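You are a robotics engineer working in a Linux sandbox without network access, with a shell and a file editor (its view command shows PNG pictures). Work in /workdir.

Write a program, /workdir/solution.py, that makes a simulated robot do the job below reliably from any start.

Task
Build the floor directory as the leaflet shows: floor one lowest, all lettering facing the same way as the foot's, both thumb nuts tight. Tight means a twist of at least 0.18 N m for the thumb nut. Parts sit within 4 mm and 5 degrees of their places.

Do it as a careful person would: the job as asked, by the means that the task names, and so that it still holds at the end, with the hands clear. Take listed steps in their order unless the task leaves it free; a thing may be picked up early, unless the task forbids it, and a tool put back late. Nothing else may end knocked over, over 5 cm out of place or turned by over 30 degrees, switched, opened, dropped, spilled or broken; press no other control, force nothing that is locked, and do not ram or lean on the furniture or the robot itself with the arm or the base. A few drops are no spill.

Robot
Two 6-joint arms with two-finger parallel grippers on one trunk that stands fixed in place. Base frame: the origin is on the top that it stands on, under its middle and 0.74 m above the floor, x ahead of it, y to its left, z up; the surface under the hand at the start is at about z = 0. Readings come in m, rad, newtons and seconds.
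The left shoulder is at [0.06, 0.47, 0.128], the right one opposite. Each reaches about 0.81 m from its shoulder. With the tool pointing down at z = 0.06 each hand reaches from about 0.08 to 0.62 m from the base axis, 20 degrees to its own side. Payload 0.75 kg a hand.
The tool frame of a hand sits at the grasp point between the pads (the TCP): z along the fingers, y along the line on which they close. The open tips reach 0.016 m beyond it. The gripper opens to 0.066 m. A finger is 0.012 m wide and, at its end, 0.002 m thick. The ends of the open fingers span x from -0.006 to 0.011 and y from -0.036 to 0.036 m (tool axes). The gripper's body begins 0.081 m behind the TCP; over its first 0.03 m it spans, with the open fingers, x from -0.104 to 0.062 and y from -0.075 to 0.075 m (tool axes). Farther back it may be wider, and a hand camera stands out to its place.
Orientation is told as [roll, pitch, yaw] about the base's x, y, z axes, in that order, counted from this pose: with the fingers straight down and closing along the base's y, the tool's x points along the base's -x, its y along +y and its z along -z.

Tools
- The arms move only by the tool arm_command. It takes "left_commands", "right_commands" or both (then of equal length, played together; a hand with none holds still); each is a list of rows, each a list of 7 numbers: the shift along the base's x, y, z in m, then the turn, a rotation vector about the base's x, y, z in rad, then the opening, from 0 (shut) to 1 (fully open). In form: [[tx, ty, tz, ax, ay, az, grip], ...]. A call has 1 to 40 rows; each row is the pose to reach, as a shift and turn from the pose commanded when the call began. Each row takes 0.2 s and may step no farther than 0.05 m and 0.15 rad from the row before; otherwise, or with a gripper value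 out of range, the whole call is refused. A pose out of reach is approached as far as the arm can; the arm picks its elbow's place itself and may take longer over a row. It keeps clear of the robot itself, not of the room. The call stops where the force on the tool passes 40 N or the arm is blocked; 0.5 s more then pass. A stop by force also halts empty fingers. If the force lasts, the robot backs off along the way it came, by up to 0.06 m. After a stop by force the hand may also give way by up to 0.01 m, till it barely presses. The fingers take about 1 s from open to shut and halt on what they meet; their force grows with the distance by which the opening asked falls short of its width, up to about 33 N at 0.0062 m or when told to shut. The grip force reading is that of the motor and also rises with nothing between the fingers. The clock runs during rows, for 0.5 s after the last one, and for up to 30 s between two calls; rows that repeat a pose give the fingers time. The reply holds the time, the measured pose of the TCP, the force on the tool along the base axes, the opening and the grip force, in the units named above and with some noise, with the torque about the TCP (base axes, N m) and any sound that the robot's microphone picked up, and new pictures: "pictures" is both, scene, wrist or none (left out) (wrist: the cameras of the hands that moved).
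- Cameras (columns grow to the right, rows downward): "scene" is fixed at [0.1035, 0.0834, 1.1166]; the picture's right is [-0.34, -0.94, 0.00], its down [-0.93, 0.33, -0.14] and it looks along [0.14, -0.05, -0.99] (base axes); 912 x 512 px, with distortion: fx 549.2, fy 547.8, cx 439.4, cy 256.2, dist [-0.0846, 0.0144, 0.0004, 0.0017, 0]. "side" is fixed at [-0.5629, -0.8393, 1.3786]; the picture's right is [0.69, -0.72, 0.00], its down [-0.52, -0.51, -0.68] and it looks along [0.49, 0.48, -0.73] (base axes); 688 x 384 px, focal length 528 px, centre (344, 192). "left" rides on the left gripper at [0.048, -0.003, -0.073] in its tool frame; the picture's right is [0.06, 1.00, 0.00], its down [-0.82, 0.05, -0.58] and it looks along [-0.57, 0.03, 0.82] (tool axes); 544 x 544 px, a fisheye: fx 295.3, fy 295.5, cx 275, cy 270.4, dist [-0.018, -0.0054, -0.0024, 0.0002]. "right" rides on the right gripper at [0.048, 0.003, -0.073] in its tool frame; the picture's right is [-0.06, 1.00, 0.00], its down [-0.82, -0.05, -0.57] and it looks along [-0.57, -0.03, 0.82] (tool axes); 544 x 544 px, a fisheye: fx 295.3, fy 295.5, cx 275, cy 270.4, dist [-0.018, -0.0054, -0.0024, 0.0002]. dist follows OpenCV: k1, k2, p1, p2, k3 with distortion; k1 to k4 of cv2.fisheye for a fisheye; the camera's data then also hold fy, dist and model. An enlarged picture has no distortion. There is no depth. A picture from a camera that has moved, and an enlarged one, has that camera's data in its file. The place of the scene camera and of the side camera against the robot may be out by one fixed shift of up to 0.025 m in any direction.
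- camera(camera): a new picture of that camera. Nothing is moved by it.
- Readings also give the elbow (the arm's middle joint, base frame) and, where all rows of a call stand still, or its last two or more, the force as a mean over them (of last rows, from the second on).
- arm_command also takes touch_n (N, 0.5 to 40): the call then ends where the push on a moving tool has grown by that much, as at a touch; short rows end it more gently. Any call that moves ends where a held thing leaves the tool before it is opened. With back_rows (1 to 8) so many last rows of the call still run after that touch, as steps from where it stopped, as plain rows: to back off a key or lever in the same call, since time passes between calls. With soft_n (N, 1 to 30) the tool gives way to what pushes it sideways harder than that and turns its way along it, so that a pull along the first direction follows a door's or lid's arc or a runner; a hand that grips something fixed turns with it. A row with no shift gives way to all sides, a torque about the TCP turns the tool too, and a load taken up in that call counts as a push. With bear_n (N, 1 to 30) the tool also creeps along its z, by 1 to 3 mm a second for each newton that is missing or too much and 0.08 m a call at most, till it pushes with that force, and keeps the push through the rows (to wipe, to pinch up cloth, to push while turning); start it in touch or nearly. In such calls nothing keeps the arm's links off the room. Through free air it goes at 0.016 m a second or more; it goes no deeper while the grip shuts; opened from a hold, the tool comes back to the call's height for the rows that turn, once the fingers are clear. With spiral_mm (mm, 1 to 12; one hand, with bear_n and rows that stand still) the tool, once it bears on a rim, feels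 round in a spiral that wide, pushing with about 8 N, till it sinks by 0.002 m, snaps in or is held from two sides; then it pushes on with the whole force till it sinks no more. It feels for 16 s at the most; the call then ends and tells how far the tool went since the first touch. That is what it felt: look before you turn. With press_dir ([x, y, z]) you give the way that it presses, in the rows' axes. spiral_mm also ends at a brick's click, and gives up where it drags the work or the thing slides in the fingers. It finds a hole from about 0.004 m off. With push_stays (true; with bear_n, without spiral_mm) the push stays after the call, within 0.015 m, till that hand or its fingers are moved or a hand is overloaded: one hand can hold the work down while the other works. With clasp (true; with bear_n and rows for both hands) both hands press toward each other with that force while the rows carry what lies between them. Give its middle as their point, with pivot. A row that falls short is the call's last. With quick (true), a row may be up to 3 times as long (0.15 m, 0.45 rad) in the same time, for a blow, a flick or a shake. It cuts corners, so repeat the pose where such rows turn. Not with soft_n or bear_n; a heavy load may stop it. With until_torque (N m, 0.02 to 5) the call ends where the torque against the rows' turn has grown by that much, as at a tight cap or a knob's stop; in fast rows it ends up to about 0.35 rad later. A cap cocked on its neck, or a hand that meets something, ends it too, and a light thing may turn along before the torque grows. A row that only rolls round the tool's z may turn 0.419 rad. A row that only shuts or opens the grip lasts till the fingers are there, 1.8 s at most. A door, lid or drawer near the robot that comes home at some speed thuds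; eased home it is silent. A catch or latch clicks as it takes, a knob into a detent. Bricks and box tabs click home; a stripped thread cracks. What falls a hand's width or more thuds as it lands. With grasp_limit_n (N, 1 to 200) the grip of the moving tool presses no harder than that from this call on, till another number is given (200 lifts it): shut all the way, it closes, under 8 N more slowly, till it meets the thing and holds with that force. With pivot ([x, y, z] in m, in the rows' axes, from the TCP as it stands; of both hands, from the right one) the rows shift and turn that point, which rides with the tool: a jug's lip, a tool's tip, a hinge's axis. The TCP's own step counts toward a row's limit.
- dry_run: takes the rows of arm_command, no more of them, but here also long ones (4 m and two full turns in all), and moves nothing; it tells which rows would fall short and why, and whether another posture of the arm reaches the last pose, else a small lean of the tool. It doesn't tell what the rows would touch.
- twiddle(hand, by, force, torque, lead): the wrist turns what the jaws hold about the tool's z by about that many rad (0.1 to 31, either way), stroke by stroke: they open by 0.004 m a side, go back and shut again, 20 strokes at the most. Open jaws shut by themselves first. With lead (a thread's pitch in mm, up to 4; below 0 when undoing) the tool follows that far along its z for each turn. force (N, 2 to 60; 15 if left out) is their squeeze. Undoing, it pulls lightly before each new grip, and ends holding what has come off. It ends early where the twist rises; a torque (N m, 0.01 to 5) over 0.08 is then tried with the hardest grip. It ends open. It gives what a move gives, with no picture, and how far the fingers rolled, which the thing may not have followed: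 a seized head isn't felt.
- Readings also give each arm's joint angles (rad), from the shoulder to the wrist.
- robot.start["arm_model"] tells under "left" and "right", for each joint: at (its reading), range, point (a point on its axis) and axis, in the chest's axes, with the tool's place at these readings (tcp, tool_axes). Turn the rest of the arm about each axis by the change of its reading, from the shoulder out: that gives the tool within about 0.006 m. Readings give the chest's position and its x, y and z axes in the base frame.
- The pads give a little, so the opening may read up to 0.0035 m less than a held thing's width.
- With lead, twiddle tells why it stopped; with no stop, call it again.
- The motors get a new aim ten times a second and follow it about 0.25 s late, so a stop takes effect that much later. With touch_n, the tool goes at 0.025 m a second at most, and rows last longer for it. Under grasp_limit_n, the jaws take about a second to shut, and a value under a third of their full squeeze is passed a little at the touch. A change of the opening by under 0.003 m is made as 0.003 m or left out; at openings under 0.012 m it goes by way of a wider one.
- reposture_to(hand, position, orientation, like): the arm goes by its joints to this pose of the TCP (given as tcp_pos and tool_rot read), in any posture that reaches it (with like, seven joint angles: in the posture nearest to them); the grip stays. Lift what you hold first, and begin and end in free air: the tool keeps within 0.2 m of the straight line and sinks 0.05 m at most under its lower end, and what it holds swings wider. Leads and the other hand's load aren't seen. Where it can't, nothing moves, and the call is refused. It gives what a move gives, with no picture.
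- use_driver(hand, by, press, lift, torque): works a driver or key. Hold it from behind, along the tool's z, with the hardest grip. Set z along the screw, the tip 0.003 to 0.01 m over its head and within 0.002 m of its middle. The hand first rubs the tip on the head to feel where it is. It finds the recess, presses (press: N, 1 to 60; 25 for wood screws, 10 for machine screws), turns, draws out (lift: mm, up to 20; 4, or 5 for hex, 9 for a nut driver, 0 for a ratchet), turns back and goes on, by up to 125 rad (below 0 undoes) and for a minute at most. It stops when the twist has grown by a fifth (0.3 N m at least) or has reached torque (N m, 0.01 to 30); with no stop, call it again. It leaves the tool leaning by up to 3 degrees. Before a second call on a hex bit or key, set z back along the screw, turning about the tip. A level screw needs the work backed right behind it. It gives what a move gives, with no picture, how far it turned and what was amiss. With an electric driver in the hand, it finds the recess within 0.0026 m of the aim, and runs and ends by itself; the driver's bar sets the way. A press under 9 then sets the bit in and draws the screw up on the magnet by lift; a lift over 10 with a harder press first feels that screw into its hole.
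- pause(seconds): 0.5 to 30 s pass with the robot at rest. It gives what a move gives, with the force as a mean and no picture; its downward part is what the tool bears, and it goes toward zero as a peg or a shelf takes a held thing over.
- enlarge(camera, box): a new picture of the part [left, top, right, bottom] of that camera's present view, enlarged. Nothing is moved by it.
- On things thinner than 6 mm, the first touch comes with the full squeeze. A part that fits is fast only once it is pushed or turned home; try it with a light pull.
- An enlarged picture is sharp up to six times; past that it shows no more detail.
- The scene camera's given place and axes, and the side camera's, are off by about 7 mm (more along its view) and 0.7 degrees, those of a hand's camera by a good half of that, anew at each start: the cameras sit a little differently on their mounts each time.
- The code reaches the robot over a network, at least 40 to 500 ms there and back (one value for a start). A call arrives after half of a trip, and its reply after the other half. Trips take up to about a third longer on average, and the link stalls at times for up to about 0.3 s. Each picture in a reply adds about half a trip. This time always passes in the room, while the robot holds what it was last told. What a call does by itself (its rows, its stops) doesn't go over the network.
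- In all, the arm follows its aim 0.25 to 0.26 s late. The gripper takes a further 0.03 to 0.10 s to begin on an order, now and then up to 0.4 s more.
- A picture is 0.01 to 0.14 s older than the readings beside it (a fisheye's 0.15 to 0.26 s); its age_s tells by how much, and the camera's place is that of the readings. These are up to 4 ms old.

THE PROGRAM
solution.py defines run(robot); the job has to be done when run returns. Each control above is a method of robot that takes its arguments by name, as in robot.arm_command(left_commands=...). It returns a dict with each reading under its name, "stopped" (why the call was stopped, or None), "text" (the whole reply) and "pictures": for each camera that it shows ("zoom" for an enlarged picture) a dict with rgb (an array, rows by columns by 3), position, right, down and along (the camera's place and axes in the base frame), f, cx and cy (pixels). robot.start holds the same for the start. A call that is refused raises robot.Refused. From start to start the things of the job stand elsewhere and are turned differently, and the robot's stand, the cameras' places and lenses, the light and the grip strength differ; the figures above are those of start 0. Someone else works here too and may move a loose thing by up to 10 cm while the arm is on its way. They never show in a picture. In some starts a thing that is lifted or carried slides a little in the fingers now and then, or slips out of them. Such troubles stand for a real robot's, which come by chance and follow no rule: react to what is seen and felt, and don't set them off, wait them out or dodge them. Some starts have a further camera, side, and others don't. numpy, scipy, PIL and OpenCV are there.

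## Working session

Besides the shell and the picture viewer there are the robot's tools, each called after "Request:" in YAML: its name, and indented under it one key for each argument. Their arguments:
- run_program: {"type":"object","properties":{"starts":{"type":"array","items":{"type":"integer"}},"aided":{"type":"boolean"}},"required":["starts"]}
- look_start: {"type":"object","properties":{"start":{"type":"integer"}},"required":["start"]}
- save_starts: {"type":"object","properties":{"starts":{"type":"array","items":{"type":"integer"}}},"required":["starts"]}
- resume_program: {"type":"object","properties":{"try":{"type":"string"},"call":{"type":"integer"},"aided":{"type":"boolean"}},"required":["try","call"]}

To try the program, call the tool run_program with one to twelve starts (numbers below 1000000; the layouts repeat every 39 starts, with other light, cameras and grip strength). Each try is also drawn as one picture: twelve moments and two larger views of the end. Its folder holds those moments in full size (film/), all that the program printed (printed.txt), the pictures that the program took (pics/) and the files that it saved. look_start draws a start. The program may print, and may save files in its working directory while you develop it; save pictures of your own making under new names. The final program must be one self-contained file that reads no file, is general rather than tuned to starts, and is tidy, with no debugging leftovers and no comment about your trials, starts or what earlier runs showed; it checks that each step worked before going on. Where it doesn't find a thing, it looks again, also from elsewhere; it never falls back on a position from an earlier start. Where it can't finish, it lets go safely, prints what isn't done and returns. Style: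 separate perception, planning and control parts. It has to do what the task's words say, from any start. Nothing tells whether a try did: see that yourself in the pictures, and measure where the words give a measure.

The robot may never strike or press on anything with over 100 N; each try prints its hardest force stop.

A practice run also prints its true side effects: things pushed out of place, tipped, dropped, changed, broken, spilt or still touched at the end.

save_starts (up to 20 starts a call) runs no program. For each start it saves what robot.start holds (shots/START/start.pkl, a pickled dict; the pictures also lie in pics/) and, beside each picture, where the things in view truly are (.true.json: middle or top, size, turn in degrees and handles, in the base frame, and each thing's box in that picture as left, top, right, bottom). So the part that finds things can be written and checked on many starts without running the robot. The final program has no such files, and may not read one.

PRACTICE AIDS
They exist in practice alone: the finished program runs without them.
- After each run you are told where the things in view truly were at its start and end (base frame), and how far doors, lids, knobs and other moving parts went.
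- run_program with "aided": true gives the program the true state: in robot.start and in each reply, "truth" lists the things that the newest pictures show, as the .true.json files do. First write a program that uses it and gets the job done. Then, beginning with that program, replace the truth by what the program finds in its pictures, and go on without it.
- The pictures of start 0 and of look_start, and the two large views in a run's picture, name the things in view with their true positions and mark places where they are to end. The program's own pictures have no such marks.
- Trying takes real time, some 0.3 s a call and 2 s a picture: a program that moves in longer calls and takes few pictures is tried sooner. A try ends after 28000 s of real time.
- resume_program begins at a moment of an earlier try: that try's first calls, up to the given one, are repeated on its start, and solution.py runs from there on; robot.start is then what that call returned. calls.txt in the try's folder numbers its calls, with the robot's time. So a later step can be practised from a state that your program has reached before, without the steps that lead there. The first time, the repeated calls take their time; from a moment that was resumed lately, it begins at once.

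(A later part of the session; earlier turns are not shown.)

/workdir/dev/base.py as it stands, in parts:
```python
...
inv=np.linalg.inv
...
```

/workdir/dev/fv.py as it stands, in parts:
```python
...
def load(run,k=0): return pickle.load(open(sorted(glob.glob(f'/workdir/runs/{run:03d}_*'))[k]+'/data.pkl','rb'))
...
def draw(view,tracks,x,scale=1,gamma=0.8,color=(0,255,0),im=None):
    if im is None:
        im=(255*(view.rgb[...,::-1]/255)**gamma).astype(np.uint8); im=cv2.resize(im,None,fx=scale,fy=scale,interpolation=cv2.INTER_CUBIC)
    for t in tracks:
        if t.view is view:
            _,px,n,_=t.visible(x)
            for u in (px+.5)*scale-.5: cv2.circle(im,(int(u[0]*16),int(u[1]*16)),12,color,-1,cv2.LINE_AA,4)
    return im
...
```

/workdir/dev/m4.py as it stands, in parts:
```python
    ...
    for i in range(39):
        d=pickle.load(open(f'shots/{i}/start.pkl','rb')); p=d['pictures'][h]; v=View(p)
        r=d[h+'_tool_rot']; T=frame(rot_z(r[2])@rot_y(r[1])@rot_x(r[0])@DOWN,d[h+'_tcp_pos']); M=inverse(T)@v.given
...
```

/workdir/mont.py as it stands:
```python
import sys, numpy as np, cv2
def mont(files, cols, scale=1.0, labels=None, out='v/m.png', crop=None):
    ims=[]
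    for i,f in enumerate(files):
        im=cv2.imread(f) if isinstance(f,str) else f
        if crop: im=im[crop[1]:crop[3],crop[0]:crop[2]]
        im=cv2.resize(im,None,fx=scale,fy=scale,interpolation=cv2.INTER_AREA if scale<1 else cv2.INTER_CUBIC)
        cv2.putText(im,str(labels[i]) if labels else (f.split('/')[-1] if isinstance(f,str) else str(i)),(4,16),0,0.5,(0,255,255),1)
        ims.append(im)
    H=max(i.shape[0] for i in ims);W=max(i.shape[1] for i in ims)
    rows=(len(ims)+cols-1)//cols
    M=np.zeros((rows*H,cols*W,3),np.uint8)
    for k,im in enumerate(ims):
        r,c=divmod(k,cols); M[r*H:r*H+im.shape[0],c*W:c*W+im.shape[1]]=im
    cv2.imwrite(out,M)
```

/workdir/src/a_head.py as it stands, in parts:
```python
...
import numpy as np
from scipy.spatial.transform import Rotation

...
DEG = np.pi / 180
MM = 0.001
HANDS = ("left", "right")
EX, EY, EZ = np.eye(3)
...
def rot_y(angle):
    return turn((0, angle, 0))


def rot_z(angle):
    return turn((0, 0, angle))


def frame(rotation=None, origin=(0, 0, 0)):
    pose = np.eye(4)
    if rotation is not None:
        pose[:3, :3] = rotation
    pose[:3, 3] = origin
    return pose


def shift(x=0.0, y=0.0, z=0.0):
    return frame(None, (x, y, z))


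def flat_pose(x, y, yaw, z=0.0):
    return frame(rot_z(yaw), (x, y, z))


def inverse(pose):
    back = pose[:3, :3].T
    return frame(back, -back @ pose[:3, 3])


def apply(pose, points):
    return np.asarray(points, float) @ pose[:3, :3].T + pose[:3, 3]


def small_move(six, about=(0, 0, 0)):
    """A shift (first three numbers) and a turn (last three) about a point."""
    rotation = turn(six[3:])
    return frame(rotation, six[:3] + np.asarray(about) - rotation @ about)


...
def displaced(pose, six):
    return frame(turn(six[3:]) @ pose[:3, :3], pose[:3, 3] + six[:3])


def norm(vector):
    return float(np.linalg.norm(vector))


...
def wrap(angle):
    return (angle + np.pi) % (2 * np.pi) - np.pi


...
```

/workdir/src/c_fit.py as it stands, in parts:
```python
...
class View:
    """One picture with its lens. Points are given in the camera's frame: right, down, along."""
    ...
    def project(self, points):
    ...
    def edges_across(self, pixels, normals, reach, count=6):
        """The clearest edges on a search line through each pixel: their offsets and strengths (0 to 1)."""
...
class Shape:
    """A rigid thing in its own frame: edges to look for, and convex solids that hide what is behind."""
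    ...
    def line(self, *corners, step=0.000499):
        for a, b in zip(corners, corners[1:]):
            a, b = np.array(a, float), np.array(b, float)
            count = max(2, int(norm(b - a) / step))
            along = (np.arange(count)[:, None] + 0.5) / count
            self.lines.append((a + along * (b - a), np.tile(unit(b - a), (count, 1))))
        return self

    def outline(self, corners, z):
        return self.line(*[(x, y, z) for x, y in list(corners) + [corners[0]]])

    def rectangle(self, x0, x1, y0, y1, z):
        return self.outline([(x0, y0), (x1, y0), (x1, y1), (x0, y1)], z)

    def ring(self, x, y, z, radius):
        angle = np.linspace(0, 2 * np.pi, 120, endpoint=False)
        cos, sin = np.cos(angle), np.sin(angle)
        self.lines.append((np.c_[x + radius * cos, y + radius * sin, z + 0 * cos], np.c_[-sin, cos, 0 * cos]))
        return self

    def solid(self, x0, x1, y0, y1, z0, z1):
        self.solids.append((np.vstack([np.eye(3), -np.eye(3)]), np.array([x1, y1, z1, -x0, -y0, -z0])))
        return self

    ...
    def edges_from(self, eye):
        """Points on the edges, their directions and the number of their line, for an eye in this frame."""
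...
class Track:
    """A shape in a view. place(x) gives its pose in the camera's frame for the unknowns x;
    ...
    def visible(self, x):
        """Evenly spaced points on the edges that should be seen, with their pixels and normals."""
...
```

View /workdir/v/a.png

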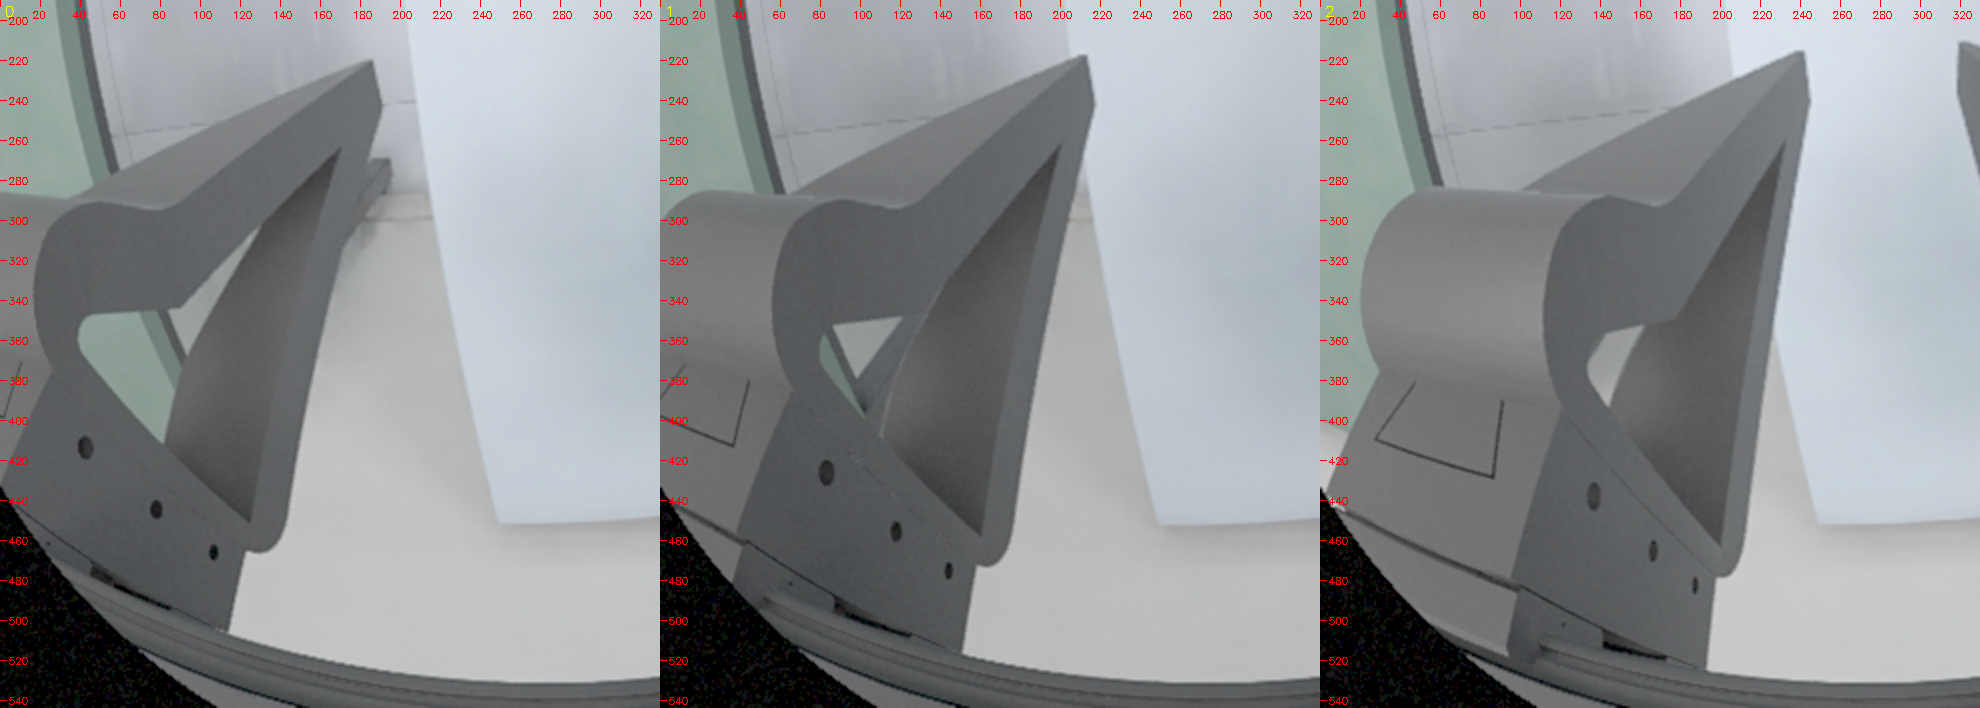

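```bash
cd /workdir; cat > dev/m6.py <<'E'
from fv import *
from scipy.optimize import least_squares
d=load(6,0); P=d['pics']; v=View(P[28])
def nominal(h):
    s=1 if h=='left' else -1
    R=np.array([[0.0597*s,0.9982,0],[-0.8165,0.0488*s,-0.5753],[-0.5743,0.0343*s,0.8179]]).T; u,_,w=np.linalg.svd(R)
    return frame(u@w,[0.0478,-0.0029*s,-0.0729])
M=nominal('right')
pts=dict(A=[(186.5,219.5),(213,217),(242,215)],A2=[(181,221),(208,218),(237,215.5)],B=[(191,243),(217.5,241),(245,240)],C=[(143,450),(174,458),(211,463)],W=[(170,263),(200,261),(232.5,260)],V=[(125,451),(160,457),(201,463)],N=[(82,295),(122,293),(171,293)],H1=[(42.5,413.5),(83.5,426),(137,437.5)],H2=[(78,444.5),(118,455.5),(167,465)],H3=[(107,465.5),(144.5,475),(187.5,482.5)],U=[(91,343),(130,347),(178,349)],O=[(38,289),(66,286),(102,284)],K=[(17,335),(56,338),(112,345)])
for k,uv in pts.items():
    f=lambda p:(v.project(apply(inverse(M),p+np.array([[0,-g/2,0] for g in(.066,.0462,.0264)])))+.5-np.array(uv)).ravel()
    r=least_squares(f,[0,0,-.02]); print(k,(r.x*1000).round(1),r.fun.round(1))
E
python3 dev/m6.py
```

```text
A [ 7.5  2.5 18.1] [-0.2  0.   0.4  0.1 -0.2 -0.1]
A2 [ 8.1  1.1 16.2] [-0.1 -0.4  0.2  0.1 -0.1  0.3]
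B [-1.5  2.7 17. ] [ 0.1  0.2 -0.1  0.3  0.  -0.5]
C [-26.3  -4.6 -50. ] [-0.9  2.3  0.8 -0.5 -0.2 -1.7]
W [ 1.8  0.9 -0.8] [-0.1  0.2  0.2  0.3 -0.1 -0.5]
V [-16.5  -4.2 -53.6] [-0.3 -0.2  0.5  0.5 -0.2 -0.4]
N [ 18.8  -3.1 -36.5] [-0.  -0.4  0.   0.9 -0.  -0.5]
H1 [ 12.   -4.8 -59.8] [ 0.2 -0.2 -0.2 -0.1  0.   0.3]
H2 [  0.3  -4.7 -59.9] [ 0.  -0.2  0.   0.  -0.   0.1]
H3 [-11.9  -5.  -59.9] [ 0.   0.3 -0.1 -0.1  0.1 -0.2]
U [  9.8  -3.2 -41.1] [-0.3  0.9  0.3 -0.3 -0.1 -0.4]
O [ 19.7 -18.1 -34.9] [-0.2 -1.7  0.3  0.4 -0.1  1.1]
K [ 24.8  -4.3 -53.5] [-0.1 -0.8  0.1  1.4 -0.1 -0.6]
```

```bash
cd /workdir; cat > dev/m7.py <<'E'
from fv import *
from scipy.spatial import cKDTree
def nominal(h):
    s=1 if h=='left' else -1
    R=np.array([[0.0597*s,0.9982,0],[-0.8165,0.0488*s,-0.5753],[-0.5743,0.0343*s,0.8179]]).T; u,_,w=np.linalg.svd(R)
    return frame(u@w,[0.0478,-0.0029*s,-0.0729])
def fingers(gap,zt,xA,xB,y0,k,xC,xN,xW,zW,xV,xU,h0,hd,zH,rH,tA,xO,yO):
    f=Shape()
    for s in(-1,1):
        p=lambda x,z,o=0:(x,s*(gap/2+y0+k*(.016-z)+o),z)
        f.line(p(xN,-.035),p(xA,zt),p(xB,zt),p(xC,-.047))
        f.line(p(xU,-.040),p(xW,zW),p(xV,-.053))
        f.line(p(xA,zt,tA),p(xO,-.028,yO))
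        for j in(-1,0,1):
            a=np.linspace(0,2*np.pi,13); f.line(*[p(h0+j*hd+rH*np.cos(t),zH+rH*np.sin(t)) for t in a])
    return f
dims=dict(zt=.017,xA=.0075,xB=-.0015,y0=0,k=.094,xC=-.0252,xN=.0185,xW=.0018,zW=-.0008,xV=-.0163,xU=.0096,h0=.0002,hd=.012,zH=-.0599,rH=.001,tA=.0015,xO=.0181,yO=.013)
free=list(dims)
G=[]
for r in range(4):
    d=load(6,r)
    for h in HANDS:
        G.append((h,[(View(p),.066*float(p['tag'].strip('gapz'))) for p in d['pics'] if p['cam']==h and p['tag'] in('gap1','gap0.7','gap0.4','gapz1','gapz0.4')]))
for i in range(39):
    d=pickle.load(open(f'shots/{i}/start.pkl','rb'))
    for h in HANDS: G.append((h,[(View(d['pictures'][h]),.066)]))
sg=np.r_[[.0025]*3,[.005]*3]; X=[None]*len(G)
for it in range(5):
    gaps={g for _,vs in G for _,g in vs}
    S={g:fingers(g,**dims) for g in gaps}; Sd={g:[fingers(g,**{**dims,k:dims[k]+1e-8}).edges_from(np.zeros(3))[0] for k in free] for g in gaps}
    H=np.diag([1/(.03 if k=='k' else .003)**2 for k in free]); gr=np.zeros(len(free)); ms=[]
    for i,(h,vs) in enumerate(G):
        pl=lambda x:inverse(nominal(h)@small_move(x*sg))
        ts=[Track(v,S[g],pl,spacing=4) for v,g in vs]
        f=Fit(ts,6,starts=30 if it<2 else 1,x=X[i] if it>=2 else None); X[i]=f.x; ms.append(f.match.mean())
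        A=np.eye(6);B=np.zeros((6,len(free)));a=-f.x.copy()
        for t,(v,g) in zip(ts,vs):
            T=pl(f.x); pts,px,n,num=t.visible(f.x); idx=cKDTree(S[g].edges_from(np.zeros(3))[0]).query(pts)[1]
            off,st=v.edges_across(px,n,7); sup=st*np.exp(-.5*(off/[3,2,1.5,1.5,1.5][it])**2); k=sup.argmax(1); o=off[np.arange(len(k)),k]; w=sup.max(1)/4
            Jd=np.array([((v.project(apply(T,s_[idx]))-px)*n).sum(1)/1e-8 for s_ in Sd[g]]).T
            Jp=np.array([((v.project(apply(pl(f.x+1e-4*e),pts))-px)*n).sum(1)/1e-4 for e in np.eye(6)]).T
            A+=Jp.T*w@Jp;B+=Jp.T*w@Jd;a+=Jp.T@(w*o);H+=Jd.T*w@Jd;gr+=Jd.T@(w*o)
        Ai=np.linalg.inv(A);H-=B.T@Ai@B;gr-=B.T@Ai@a
        if i==1: keep=(ts,f)
    dx=np.linalg.solve(H,gr)
    for k,e in zip(free,dx): dims[k]+=e
    print(it,np.mean(ms).round(3),np.min(ms).round(2),{k:float(round(dims[k]*1000,2)) for k in free})
X=np.array(X)*sg*1000; print(X[:8].round(1)); print(X[8:].mean(0),X[8:].std(0),np.abs(X).max(0)); print(X[8::2].mean(0),X[9::2].mean(0))
print(X[[8,9,32,33,36,37,54,55]].round(1))
ts,f=keep; mont([draw(t.view,[t],f.x,gamma=.5) for t in ts[:3]],3,1.1,out='v/a.png')
E
python3 dev/m7.py
```

```text
0 0.907 0.39 {'zt': 15.32, 'xA': 9.12, 'xB': -0.91, 'y0': -0.38, 'k': 99.95, 'xC': -23.41, 'xN': 18.73, 'xW': 2.74, 'zW': -2.2, 'xV': -15.59, 'xU': 10.26, 'h0': 1.05, 'hd': 11.83, 'zH': -60.69, 'rH': 0.53, 'tA': 1.06, 'xO': 17.64, 'yO': 16.2}
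1 0.947 0.49 {'zt': 15.04, 'xA': 9.4, 'xB': -0.64, 'y0': -0.45, 'k': 100.9, 'xC': -23.11, 'xN': 18.92, 'xW': 3.0, 'zW': -2.42, 'xV': -15.33, 'xU': 10.47, 'h0': 1.35, 'hd': 11.78, 'zH': -61.03, 'rH': 0.25, 'tA': 1.06, 'xO': 17.63, 'yO': 16.78}
2 0.957 0.44 {'zt': 15.04, 'xA': 9.37, 'xB': -0.62, 'y0': -0.46, 'k': 101.6, 'xC': -23.17, 'xN': 18.94, 'xW': 3.01, 'zW': -2.38, 'xV': -15.38, 'xU': 10.47, 'h0': 1.32, 'hd': 11.84, 'zH': -61.11, 'rH': 0.11, 'tA': 1.19, 'xO': 17.63, 'yO': 16.82}
3 0.96 0.44 {'zt': 15.11, 'xA': 9.35, 'xB': -0.64, 'y0': -0.44, 'k': 101.51, 'xC': -23.2, 'xN': 18.94, 'xW': 3.0, 'zW': -2.33, 'xV': -15.41, 'xU': 10.47, 'h0': 1.41, 'hd': 11.83, 'zH': -61.17, 'rH': 0.05, 'tA': 1.22, 'xO': 17.66, 'yO': 16.75}
4 0.961 0.44 {'zt': 15.11, 'xA': 9.34, 'xB': -0.64, 'y0': -0.44, 'k': 101.49, 'xC': -23.2, 'xN': 18.94, 'xW': 3.0, 'zW': -2.33, 'xV': -15.41, 'xU': 10.47, 'h0': 1.49, 'hd': 11.93, 'zH': -61.25, 'rH': 0.01, 'tA': 1.23, 'xO': 17.67, 'yO': 16.72}
[[-2.5  0.7  0.5  0.8 -1.1 -1.1]
 [-2.7  0.9 -2.6  8.1  1.8 -1.1]
 [-0.   0.6  8.9 -6.2 -0.9  0.2]
 [-0.  -2.9  9.4  1.6 -3.2 -8.1]
 [-3.3 -5.6 -1.6  4.1  0.7 -2.9]
 [-2.9  1.   0.5  0.3  4.5 -1.2]
 [-0.2  8.9 -5.7 -4.   5.2 -4.8]
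 [ 1.1 -0.8 -2.   3.4  4.   2.4]]
[-0.0028 -0.0021 -0.0816  0.2776  0.81    0.0478] [2.3864 2.0937 4.981  2.5553 3.246  4.0374] [ 5.9003  8.8666 10.9971  8.1225 10.418   9.858 ]
[ 0.4296 -0.1064 -0.0928  0.4505  1.8321 -1.009 ] [-0.4351  0.1022 -0.0705  0.1047 -0.212   1.1046]
[[-2.5  0.7  0.6  0.  -0.5 -1.5]
 [-2.6  0.7 -2.4  5.6  1.2  0.1]
 [-0.2  0.6  8.9 -5.4  0.7 -0.2]
 [-0.  -2.9  9.5  1.3 -2.1 -6.3]
 [-3.2 -5.7 -1.4  3.   0.5 -3.1]
 [-2.8  1.   0.7 -0.2  3.4 -0.3]
 [-2.2  7.2 -0.3 -0.8  8.6 -8.7]
 [ 1.2 -0.9 -1.8  2.2  3.4  3.2]]
```

View /workdir/v/a.png

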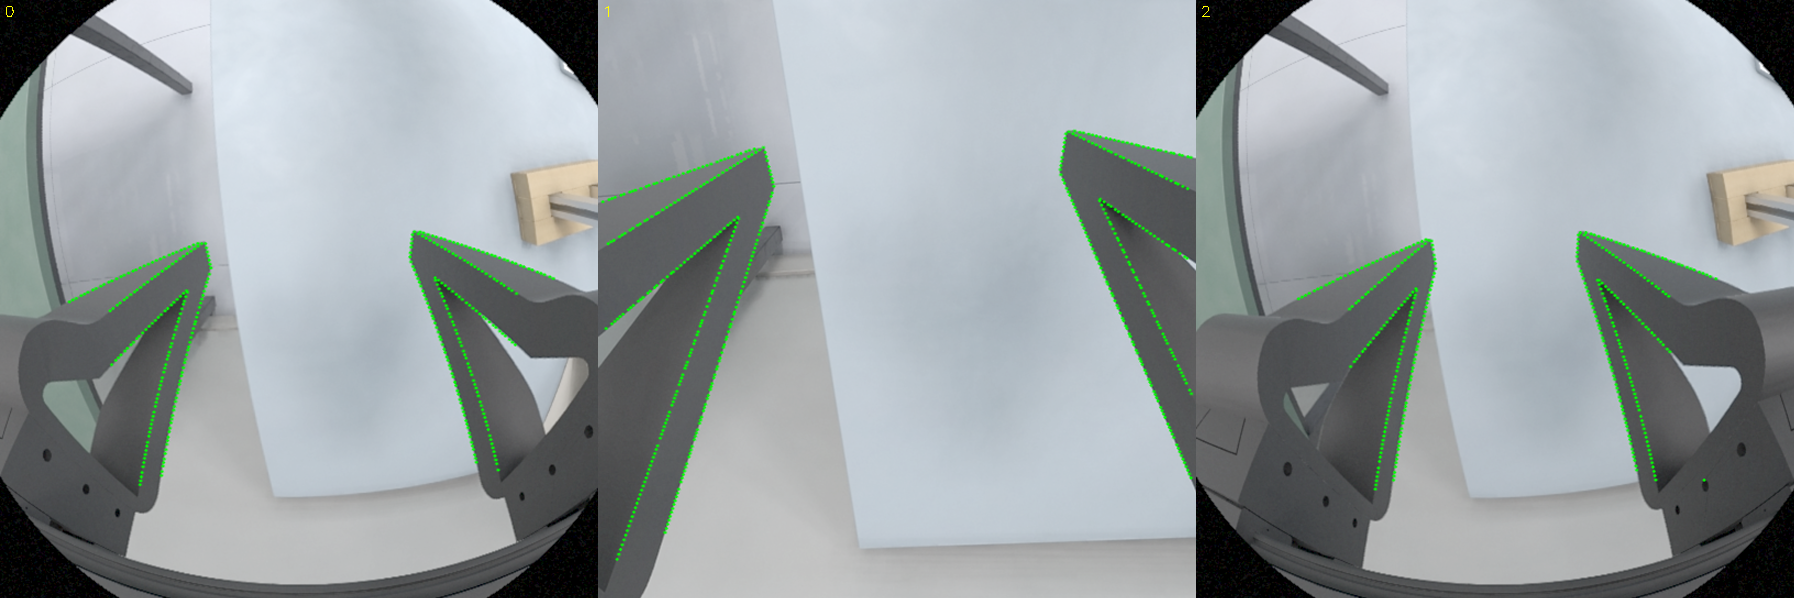

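```bash
cd /workdir; rm src/b_parts.py; cat > src/d_parts.py <<'E'
# ======================================================================================================
# Perception: the shapes of the parts and of the hand
# ======================================================================================================
# Each part's frame lies under its middle, x along its length, z up; lettering faces its -y.
# A post's x points out of its groove.

SOCKET_X, SOCKET_FLOOR, FOOT_TOP = 0.108, 0.008, 0.036
POST_LENGTH, STUD_TIP, POST_HALF = 0.211, 0.2334, 0.010
HOLDER_X, HOLDER_FLOOR, HOLDER_TOP = 0.035, 0.006, 0.030
SLAT_HALF, SLAT_HEIGHT, THICKNESS = 0.104, 0.026, 0.006
PLATE_HALF, PLATE_HEIGHT = 0.075, 0.045
RAIL_THICKNESS, RAIL_HEIGHT = 0.010, 0.020
NUT_RADIUS, NUT_HEIGHT, THREAD_PITCH = 0.0133, 0.018, 0.001
RACK_FLOOR, RACK_SLOTS = 0.006, np.arange(8) * 0.03 - 0.105
POST_TOP = SOCKET_FLOOR + POST_LENGTH
FLOOR_COLOURS = ("red", "orange", "yellow", "green", "blue", "purple", "grey")


def foot_shape():
    shape = Shape().box(-0.14, 0.14, -0.0547, 0.0547, 0, SOCKET_FLOOR)
    shape.box(-0.13, 0.13, -0.02, 0.02, SOCKET_FLOOR, FOOT_TOP)
    for x in (-SOCKET_X, SOCKET_X):
        shape.rectangle(x - 0.0104, x + 0.0104, -0.0104, 0.0104, FOOT_TOP)
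    return shape


def post_shape(lowest=0.0):
    """A post, with its edges from the given height up."""
    h, groove, back = POST_HALF, 0.0037, POST_HALF - 0.007
    corners = [(-h, -h), (h, -h), (h, -groove), (back, -groove), (back, groove), (h, groove), (h, h), (-h, h)]
    shape = Shape().outline(corners, POST_LENGTH)
    if lowest == 0:
        shape.outline(corners, 0)
    for x, y in corners:
        shape.line((x, y, lowest), (x, y, POST_LENGTH))
    shape.solid(-h, back, -h, h, 0, POST_LENGTH)
    shape.solid(-h, h, groove, h, 0, POST_LENGTH).solid(-h, h, -h, -groove, 0, POST_LENGTH)
    return shape.rod(0.003, POST_LENGTH, STUD_TIP - 0.001).ring(0, 0, STUD_TIP, 0.002)


def board_shape(half, height):
    return Shape().box(-half + 0.0002, half - 0.0002, -0.00285, 0.00285, 0.0001, height - 0.0001)


def rail_shape():
    shape = Shape().box(-0.126, 0.126, -0.0129, 0.0129, 0, RAIL_THICKNESS)
    shape.box(-0.0798, 0.0798, -0.0076, 0.0076, RAIL_THICKNESS, RAIL_HEIGHT)
    shape.rectangle(-0.0762, 0.0762, -0.004, 0.004, RAIL_HEIGHT)
    return shape.ring(-SOCKET_X, 0, RAIL_THICKNESS, 0.004).ring(SOCKET_X, 0, RAIL_THICKNESS, 0.004)


def nut_shape():
    shape = Shape().rod(NUT_RADIUS, 0.006, NUT_HEIGHT).rod(0.0073, 0, 0.006)
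    shape.ring(0, 0, NUT_HEIGHT, NUT_RADIUS).ring(0, 0, 0.006, NUT_RADIUS)
    return shape.ring(0, 0, 0, 0.0073).ring(0, 0, NUT_HEIGHT, 0.0031)


def rack_shape():
    shape = Shape().box(-0.085, 0.085, -0.125, 0.125, 0, RACK_FLOOR)
    walls = np.r_[-0.125, np.c_[RACK_SLOTS - 0.004, RACK_SLOTS + 0.004].ravel(), 0.125].reshape(-1, 2)
    for x, (y0, y1) in itertools.product((-0.062, 0.062), walls):
        shape.box(x - 0.007, x + 0.007, y0, y1, RACK_FLOOR, 0.014, bottom=False)
    return shape


FOOT, POST, STANDING_POST = foot_shape(), post_shape(), post_shape(0.028)
SLAT, PLATE = board_shape(SLAT_HALF, SLAT_HEIGHT), board_shape(PLATE_HALF, PLATE_HEIGHT)
RAIL, NUT, RACK = rail_shape(), nut_shape(), rack_shape()
HOLDER = Shape().box(-0.07, 0.07, -0.035, 0.035, 0, HOLDER_TOP)

OPENING = 0.066
TIP = np.array([0.0038, 0.0, 0.0158])


def hull(points):
    planes = np.unique(ConvexHull(points).equations.round(7), axis=0)
    return planes[:, :3], -planes[:, 3]


def finger_shape(gap):
    """Both fingers in the tool's frame, at this opening."""
    shape = Shape()
    for side in (-1, 1):
        def at(x, z, out=0.0):
            return x * MM, side * (gap / 2 + (out - 0.44 + 0.1015 * (16.65 - z)) * MM), z * MM

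        shape.line(at(18.4, -34.4), at(8.8, 15.8), at(-1.1, 15.8), at(-23.7, -46.4))
        shape.line(at(10.0, -39.4), at(2.5, -1.7), at(-15.9, -52.4))
        shape.line(at(8.8, 15.8, 1.2), at(17.2, -27.4, 16.7))
        shape.solids.append(hull([at(8.8, 15.8), at(-1.1, 15.8), at(8.8, 15.8, 1.4), at(-1.1, 15.8, 1.4),
                                  at(19, -37), at(-26, -52), at(19, -37, 20), at(-26, -52, 20)]))
        shape.solids.append(hull([at(x, z, out) for out in (0, 21) for x, z in
                                  ((19, -37), (25, -45), (26, -55), (18, -60), (18, -80), (-18, -80), (-26, -54))]))
    return shape.solid(-0.02, 0.02, -0.075, 0.075, -0.11, -0.0765)


E
sed -i 's/^from scipy.spatial.transform/from scipy.spatial import ConvexHull\nfrom scipy.spatial.transform/' src/a_head.py
cat > src/b_arm.py <<'E'
SHOULDER = {"left": np.array([0.06, 0.47, 0.1279]), "right": np.array([0.06, -0.47, 0.1279])}
JOINT_SIGN = {"left": np.array([-1, 1, 1, -1, 1, -1]), "right": np.ones(6)}
JOINT_LOW = np.array([-3.054, -1.815, 0.035, -3.054, -1.832, -3.054])
JOINT_HIGH = np.array([3.054, 1.221, 3.106, 3.054, 2.199, 3.054])
UPPER_ARM, FOREARM, HAND_LENGTH = np.array([0.06, 0.0, 0.3]), 0.3, 0.1997


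def arm_chain(hand, q):
    """The tool's pose at these six joint angles, a point on each joint's axis, and the axes."""
    swing = rot_z(q[0])
    elbow = SHOULDER[hand] + swing @ rot_y(q[1]) @ UPPER_ARM
    forearm = swing @ rot_y(q[1] + q[2]) @ rot_z(q[3])
    wrist = elbow + FOREARM * forearm[:, 2]
    tool = forearm @ rot_y(q[4]) @ rot_z(q[5])
    points = np.array([SHOULDER[hand], SHOULDER[hand], elbow, wrist, wrist, wrist])
    axes = np.array([EZ, swing[:, 1], swing[:, 1], forearm[:, 2], forearm[:, 1], tool[:, 2]])
    return frame(tool, wrist + HAND_LENGTH * tool[:, 2]), points, axes


def tool_at(hand, q):
    return arm_chain(hand, q)[0]


def jacobian(hand, q):
    tool, points, axes = arm_chain(hand, q)
    return np.hstack([np.cross(axes, tool[:3, 3] - points), axes]).T


def joints_for(hand, tool, near=None):
    """Joint angles, elbow up, for a pose of the tool; None beyond the arm's length."""
    wrist = tool[:3, 3] - HAND_LENGTH * tool[:3, 2] - SHOULDER[hand]
    span, upper, bend = norm(wrist), norm(UPPER_ARM), np.arctan2(UPPER_ARM[0], UPPER_ARM[2])
    if not 0.05 < span < upper + FOREARM:
        return None
    swing = np.arctan2(wrist[1], wrist[0])
    lift = np.arctan2(norm(wrist[:2]), wrist[2]) - bend
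    lift -= np.arccos((upper ** 2 + span ** 2 - FOREARM ** 2) / (2 * upper * span))
    elbow = np.pi + bend - np.arccos((upper ** 2 + FOREARM ** 2 - span ** 2) / (2 * upper * FOREARM))
    rest = (rot_z(swing) @ rot_y(lift + elbow)).T @ tool[:3, :3]
    twist, pitch = np.arctan2(rest[1, 2], rest[0, 2]), np.arccos(np.clip(rest[2, 2], -1, 1))
    roll = np.arctan2(rest[2, 1], -rest[2, 0])
    plain = np.array([swing, lift, elbow, twist, pitch, roll])
    flipped = np.array([swing, lift, elbow, wrap(twist + np.pi), -pitch, wrap(roll + np.pi)])
    if near is None or np.abs(plain - near).sum() <= np.abs(flipped - near).sum():
        return plain
    return flipped


def camera_mount(hand):
    """The hand camera's pose in the tool's frame, as built."""
    side = 1 if hand == "left" else -1
    axes = np.array([[0.0597 * side, 0.9982, 0], [-0.8165, 0.0488 * side, -0.5753], [-0.5743, 0.0343 * side, 0.8179]])
    u, _, v = np.linalg.svd(axes.T)
    return frame(u @ v, (0.0478, -0.0029 * side, -0.0729))


E
cat > dev/m8.py <<'E'
from fv import *
L=pickle.load(open('layouts.pkl','rb'))
def bodies(start):
    out=[]
    for x in L[start%39]:
        S={'sign foot':FOOT,'grooved post':STANDING_POST,'floor slat':SLAT,'welcome plate':PLATE,'top rail':RAIL,'thumb nut':NUT,'slat holder':RACK,'post holder':HOLDER}.get(x['name'])
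        if S: out.append([S,flat_pose(*x['centre'][:2],x['yaw']*DEG,x['foot_top_z'][0])])
    return out
if __name__=='__main__':
  res=[]
  for r,start in enumerate((0,12,14,23)):
    d=load(6,r); B=bodies(start)
    # rack yaw from the slats' places
    sl=np.array([T[:2,3] for S,T in B if S in(SLAT,PLATE)]); c=sl.mean(0); ax=np.linalg.svd(sl-c)[2][0]; ax*=np.sign(ax[0]); yaw=np.arctan2(ax[1],ax[0])-np.pi/2; TR=flat_pose(*c,yaw)
    B=[b for b in B if b[0] not in(SLAT,PLATE,RACK,RAIL,STANDING_POST)]+[[RACK,TR]]+[[SLAT if k<7 else PLATE,TR@shift(0,y,.006)] for k,y in enumerate(RACK_SLOTS)]
    for h in HANDS:
        sg=np.r_[.0025,.0025,.005,[.005]*3]; pl=lambda x:inverse(camera_mount(h)@small_move(x*sg))
        ts=[Track(View(p),finger_shape(.066*float(p['tag'].strip('gapz'))),pl,spacing=4) for p in d['pics'] if p['cam']==h and p['tag'] in('gap1','gap0.4','gapz1')]
        f=Fit(ts,6); M=inverse(pl(f.x)); print(start,h,'mount',(f.x*sg*1000).round(1),f.match.round(2)); FS=finger_shape(.066)
        for p in d['pics']:
            if p['cam']!=h or 'gap' in p['tag']: continue
            v=View(p); T=p['T'][h]; s2=np.r_[[.005]*3,[.035]*3]
            cam=lambda x:inverse(displaced(T,x*s2)@M)
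            scr=lambda x:[(FS,inverse(M),.001)]+[(S,cam(x)@W,0) for S,W in B if S in (SLAT,PLATE,FOOT)]
            ts=[Track(v,S,lambda x,W=W:cam(x)@W,scr) for S,W in B]
            f=Fit(ts,6,60); Tt=displaced(T,f.x*s2); Tg=v.given@inverse(camera_mount(h))
            q=joints_for(h,T,p['q'][h]); dq=np.linalg.solve(jacobian(h,q),f.x*s2)
            m=(f.match*f.count).sum()/f.count.sum()
            res.append(dict(start=start,h=h,tag=p['tag'],T=T,Tt=Tt,Tg=Tg,q=p['q'][h],cov=f.cov*np.outer(s2,s2),m=m,cmd=p['cmd'][h]))
            if start in(0,12): print(p['tag'].ljust(6),f.count.sum(),round(m,2),(f.x*s2*1000)[:3].round(1),((f.x*s2)[3:]/DEG).round(2),'dq',(dq/DEG).round(2),'sd',(np.sqrt(np.diag(f.cov))*s2*1000)[:3].max().round(1))
  pickle.dump(res,open('err.pkl','wb'))
E
time python3 dev/m8.py
```

```text
0 left mount [-2.5  0.8  1.2  0.2 -1.2 -1.4] [0.96 0.97 0.97]
pose0  215 0.99 [-2.1 -2.   3.6] [-2.08  0.09  1.7 ] dq [ 0.02 -1.19  1.46 -0.87 -1.91 -1.79] sd 2.3
pose1  311 0.95 [-1.9 -0.6  2.7] [-1.74  0.57  1.76] dq [ 0.02 -0.83  0.85 -0.71 -1.21 -1.82] sd 1.3
pose2  920 0.9 [-1.7 -2.1  2. ] [-1.42 -0.36  1.92] dq [-0.08 -0.79  0.63 -0.59 -1.16 -1.98] sd 0.9
pose3  396 0.98 [-3.1 -3.1  2.9] [-1.55 -0.34  1.89] dq [-0.41 -0.94  0.96 -0.28 -1.65 -2.2 ] sd 1.0
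pose4  868 0.9 [-1.2 -1.7  2.4] [-1.63 -0.54  1.7 ] dq [ 0.05 -0.88  0.74 -0.7  -1.22 -1.69] sd 0.7
pose5  388 0.93 [ 0.6 -0.9  2. ] [-1.15  0.68  2.13] dq [ 0.36 -0.45  0.61 -1.26 -0.89 -1.19] sd 0.6
pose6  262 0.95 [-1.   0.2  4.2] [-1.11 -0.14  2.11] dq [ 0.18 -0.99  0.58 -0.52 -0.82 -1.81] sd 1.7
pose7  698 0.93 [-2.4 -2.9  1.6] [-1.72 -0.6   1.95] dq [-0.28 -0.91  0.97 -0.48 -1.56 -2.22] sd 0.4
pose8  289 0.97 [-0.9 -1.7  4.4] [-2.19  0.56  1.5 ] dq [ 0.19 -0.71  0.49 -1.11 -1.24 -1.38] sd 1.3
pose9  336 0.91 [-1.6 -3.3  2.9] [-1.29 -0.1   1.81] dq [-0.14 -0.46  0.25 -0.56 -0.9  -2.12] sd 1.4
pose10 379 0.87 [-2.2 -0.5  1.5] [-1.68 -0.46  1.92] dq [ 0.1  -1.21  1.5  -0.84 -1.8  -1.5 ] sd 0.4
pose11 399 0.91 [-2.2 -2.9  2.5] [-1.68 -0.55  1.93] dq [-0.3  -0.95  0.94 -0.42 -1.57 -2.13] sd 0.4
hyst0  342 0.95 [-1.6 -1.4  3.6] [-1.01 -0.4   2.01] dq [-0.17 -0.98  0.72 -0.37 -0.97 -1.94] sd 0.6
hyst1  332 0.93 [-0.7 -1.5  3.8] [-1.2  -0.41  2.07] dq [-0.05 -0.95  0.62 -0.46 -1.04 -1.85] sd 0.7
hyst2  330 0.94 [-1.4 -1.3  3.6] [-1.14 -0.26  2.05] dq [-0.08 -0.96  0.69 -0.5  -0.95 -1.87] sd 0.7
hyst3  338 0.95 [-1.3 -1.7  4.1] [-1.07 -0.36  2.01] dq [-0.12 -0.95  0.57 -0.46 -0.84 -1.88] sd 0.6
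hyst4  337 0.95 [-1.6 -1.2  3.5] [-1.22 -0.61  2.03] dq [-0.14 -1.17  1.01 -0.39 -1.36 -1.89] sd 0.6
hyst5  331 0.94 [-1.6 -1.3  3.8] [-1.03 -0.41  2.05] dq [-0.19 -1.01  0.7  -0.3  -0.96 -2.04] sd 0.7
0 right mount [-2.5  0.9 -1.8  7.1  0.4 -0.1] [0.93 0.96 0.98]
pose0  643 0.88 [-3.4  6.1  4.5] [ 2.57 -0.5  -0.7 ] dq [ 0.48 -0.88  0.64  0.71 -2.    1.6 ] sd 1.7
pose1  752 0.84 [-4.7  6.   6.3] [ 3.   -0.27 -0.38] dq [ 0.54 -0.96  0.57  0.67 -2.06  1.74] sd 1.6
pose2  169 0.85 [-2.5  4.6  3.4] [ 3.03 -0.24  0.08] dq [ 0.09 -1.07  0.76  1.29 -2.02  1.46] sd 3.3
pose3  715 0.83 [-4.7  5.2  1.8] [ 2.16 -0.41 -0.68] dq [ 0.47 -1.67  2.37  1.09 -2.7   1.75] sd 1.5
pose4  581 0.87 [-4.2  4.6  6.3] [ 3.04 -0.16 -0.73] dq [ 0.39 -1.3   1.46  0.66 -2.72  1.69] sd 1.6
pose5  545 0.89 [-3.9  5.2  5.6] [ 2.54  0.02 -0.71] dq [ 0.36 -0.79  0.39  0.87 -1.64  1.48] sd 1.8
pose6  615 0.83 [-3.8  4.9  6. ] [ 2.55  0.07 -0.92] dq [ 0.3  -1.21  1.34  0.91 -2.49  1.2 ] sd 1.5
pose7  499 0.79 [-2.5  1.8  5.1] [ 2.12 -0.36 -1.68] dq [ 0.13 -1.7   2.11  0.92 -2.77  0.8 ] sd 2.0
pose8  399 0.87 [-3.8  4.5  4.8] [ 2.47 -0.55 -0.97] dq [ 0.5  -1.24  1.18  0.53 -2.28  1.6 ] sd 1.7
pose9  491 0.81 [-2.5  4.1  5. ] [ 2.37 -0.13 -1.29] dq [ 0.28 -1.26  1.77  0.89 -2.83  0.98] sd 1.9
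pose10 660 0.86 [-5.5  5.5  6.2] [ 2.86 -0.03 -0.35] dq [ 0.54 -1.08  1.12  0.46 -2.24  1.86] sd 1.4
pose11 630 0.83 [-4.4  3.9  4.1] [ 2.11 -0.56 -1.22] dq [ 0.41 -2.19  3.2   0.56 -3.32  1.11] sd 1.8
hyst0  626 0.82 [-3.4  5.1  3.7] [ 2.11 -0.54 -1.12] dq [ 0.39 -1.17  1.2   0.78 -2.17  1.45] sd 1.5
hyst1  622 0.81 [-2.2  5.4  3.8] [ 2.19 -0.45 -1.06] dq [ 0.26 -0.88  0.76  0.88 -2.    1.32] sd 1.6
hyst2  628 0.82 [-3.   5.3  3.6] [ 2.09 -0.64 -1.22] dq [ 0.4  -1.13  1.15  0.69 -2.22  1.54] sd 1.5
hyst3  618 0.81 [-2.7  5.3  4. ] [ 2.11 -0.53 -1.07] dq [ 0.34 -0.97  0.84  0.77 -1.99  1.38] sd 1.5
hyst4  620 0.82 [-2.5  5.3  3.7] [ 2.05 -0.55 -1.15] dq [ 0.36 -0.94  0.86  0.71 -2.02  1.45] sd 1.5
hyst5  620 0.81 [-3.4  5.6  2.1] [ 2.19 -0.31 -1.06] dq [ 0.35 -1.06  1.36  0.97 -2.34  1.41] sd 1.5
12 left mount [-0.   0.7  9.7 -6.1 -1.1 -0.3] [0.97 0.98 0.98]
pose0  235 0.99 [5.5 5.  1.2] [ 1.07 -1.69  0.12] dq [ 0.05 -0.27  0.2   2.01  0.15 -0.08] sd 1.6
pose1  260 0.95 [ 3.4 -3.1 -3.9] [ 1.23 -1.49 -0.16] dq [-0.77  1.01 -0.46  2.21 -0.26 -0.67] sd 1.5
pose2  1112 0.88 [ 2.5 -1.2 -0.7] [ 0.54 -1.91 -1.33] dq [-0.83  0.08  0.06  1.91 -0.7   0.35] sd 0.8
pose3  408 0.96 [ 1.2  0.4 -1.7] [ 1.12 -1.76 -0.21] dq [-0.79  0.24 -0.08  2.18  0.08 -0.82] sd 0.8
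pose4  1062 0.94 [ 1.9 -0.8 -0.4] [ 1.22 -1.59 -0.96] dq [-0.92  0.23 -0.07  2.03 -0.25 -0.25] sd 0.7
pose5  415 0.93 [ 1.   2.1 -3. ] [ 1.52 -0.5  -0.21] dq [-0.33  0.37 -0.35  1.75  0.44 -0.9 ] sd 0.5
pose6  555 0.91 [ 3.5 -2.9 -7.2] [ 0.78 -1.16 -1.13] dq [-0.64  0.8   0.37  1.25 -1.31  0.8 ] sd 1.1
pose7  1039 0.91 [2.1 0.4 1. ] [ 0.93 -1.56 -1.65] dq [-0.64 -0.05 -0.    1.93 -0.1   0.29] sd 0.3
pose8  264 0.96 [ 1.8  0.2 -3. ] [ 1.31 -1.31 -0.09] dq [-0.66  0.4   0.01  2.14  0.07 -0.7 ] sd 1.4
pose9  576 0.93 [ 1.2 -0.9 -0.7] [ 0.84 -1.8  -0.37] dq [-0.75  0.18 -0.11  2.02 -0.21  0.  ] sd 1.0
pose10 727 0.92 [ 3.5 -2.9  2.1] [ 1.08 -1.09 -1.01] dq [-0.68  0.7  -1.35  1.69  0.77 -0.31] sd 0.3
pose11 738 0.93 [4.1 3.  0.5] [ 0.9  -1.28 -2.01] dq [ 0.08 -0.08  0.05  1.5  -0.    1.51] sd 0.3
hyst0  707 0.93 [ 5.2  1.4 -0.5] [ 1.03 -1.32 -0.97] dq [-0.09  0.41 -0.56  1.8   0.12  0.18] sd 0.3
hyst1  713 0.91 [-2.   1.  -2.4] [ 1.15 -1.22 -1.13] dq [-1.04 -0.09  0.46  1.85 -0.32 -0.55] sd 0.3
hyst2  681 0.91 [ 1.8  1.6 -1. ] [ 1.14 -1.12 -0.48] dq [-0.47  0.15 -0.11  1.78  0.06 -0.63] sd 0.4
hyst3  746 0.91 [ 2.1  1.3 -2.6] [ 0.96 -1.24 -1.99] dq [-0.4   0.31  0.03  1.61 -0.29  0.99] sd 0.3
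hyst4  737 0.92 [ 2.   1.6 -2.2] [ 2.   -0.33 -1.09] dq [-0.38  0.98 -0.99  1.73  1.33 -0.1 ] sd 0.3
hyst5  700 0.91 [ 2.1  1.1 -1.8] [ 0.28 -2.09 -1.01] dq [-0.57 -0.41  0.82  1.86 -1.54 -0.07] sd 0.3
12 right mount [ 0.2 -2.9 10.1  1.3 -4.7 -6.9] [0.9  0.93 0.97]
pose0  516 0.83 [ 7.9 -6.6 -0.1] [-2.88 -2.58 -2.64] dq [ 0.68  0.7  -0.74 -4.34  1.68  2.37] sd 1.9
pose1  734 0.86 [ 9.1 -5.6 -1. ] [-2.31 -1.84 -2.48] dq [ 0.02  0.99 -0.94 -3.15  1.96  1.28] sd 1.7
pose2  29 0.34 [3.8 2.1 1.1] [ 2.16 -3.41 -0.57] dq [ 0.69 -1.41  2.69 -2.32 -3.64  2.81] sd 4.9
pose3  758 0.54 [-10.   -5.2   3.9] [-2.66 -0.68 -3.04] dq [ 1.55 -0.06 -0.52 -1.58  2.82  3.93] sd 2.4
pose4  625 0.83 [ 4.7 -2.7 -3.2] [-3.27 -1.78 -1.69] dq [ 0.93  1.47 -1.82 -3.95  2.85  1.77] sd 1.6
pose5  559 0.85 [ 8.5  0.5 -0.2] [-1.94 -2.62 -1.74] dq [ 0.72  1.42 -1.63 -3.84  1.19  1.79] sd 1.7
pose6  690 0.86 [ 5.4 -4.  -3.4] [-3.23 -2.22 -2.91] dq [ 1.06  0.96 -1.46 -4.59  2.12  3.36] sd 1.5
pose7  613 0.82 [ 0.3  1.8 -9.6] [-4.95 -0.49 -0.93] dq [ 2.12  1.8  -2.24 -5.22  2.09  3.95] sd 1.8
pose8  378 0.87 [ 6.4 -4.2 -2.2] [-2.71 -1.73 -1.49] dq [ 0.54  0.89 -0.92 -3.38  1.58  1.58] sd 1.8
pose9  614 0.84 [-0.6 -3.4 -6.1] [-4.33 -0.95 -1.76] dq [ 1.56  0.85 -1.51 -5.19  2.62  4.05] sd 1.6
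pose10 698 0.84 [ 5.3 -2.2 -0.5] [-1.84 -1.97 -1.61] dq [ 0.51  1.01 -1.24 -3.15  1.76  1.19] sd 1.5
pose11 750 0.81 [ 3.5 -2.1 -4.4] [-4.07 -1.78 -2.71] dq [ 1.41  1.32 -1.99 -4.63  1.99  3.57] sd 1.4
hyst0  706 0.84 [ 7.8 -4.3 -0.2] [-3.53 -2.35 -2.03] dq [ 0.75  1.26 -2.04 -4.17  2.17  2.4 ] sd 1.4
hyst1  694 0.85 [ 2.8 -2.7 -3.5] [-3.82 -2.09 -1.88] dq [ 1.5   1.14 -1.25 -4.26  1.87  2.87] sd 1.4
hyst2  705 0.85 [ 4.5 -3.8 -0.6] [-3.68 -2.27 -1.82] dq [ 1.18  1.08 -1.73 -4.22  2.19  2.59] sd 1.4
hyst3  700 0.82 [ 5.3 -3.2 -4. ] [-3.7  -2.31 -2.42] dq [ 1.21  1.13 -1.14 -4.35  1.51  3.15] sd 1.4
hyst4  709 0.83 [ 4.9 -3.9 -2. ] [-3.6  -2.   -1.98] dq [ 1.03  1.11 -1.49 -3.98  2.01  2.63] sd 1.4
hyst5  689 0.82 [ 4.6 -3.9 -0.1] [-4.   -2.78 -1.99] dq [ 1.48  1.1  -1.87 -4.88  2.3   2.92] sd 1.4
14 left mount [-3.2 -5.5 -0.9  3.6  0.2 -3. ] [0.91 0.91 0.95]
14 right mount [-2.7  1.1  1.3 -0.3  2.9 -0.3] [0.94 0.95 0.94]
23 left mount [ 1.9  4.3  9.8  0.5 -2.2  1.5] [0.88 0.97 0.97]
23 right mount [ 1.3 -0.8 -1.2  2.9  2.4  3.4] [0.91 0.91 0.98]
real	0m37.157s
user	0m36.727s
sys	0m0.457s
```

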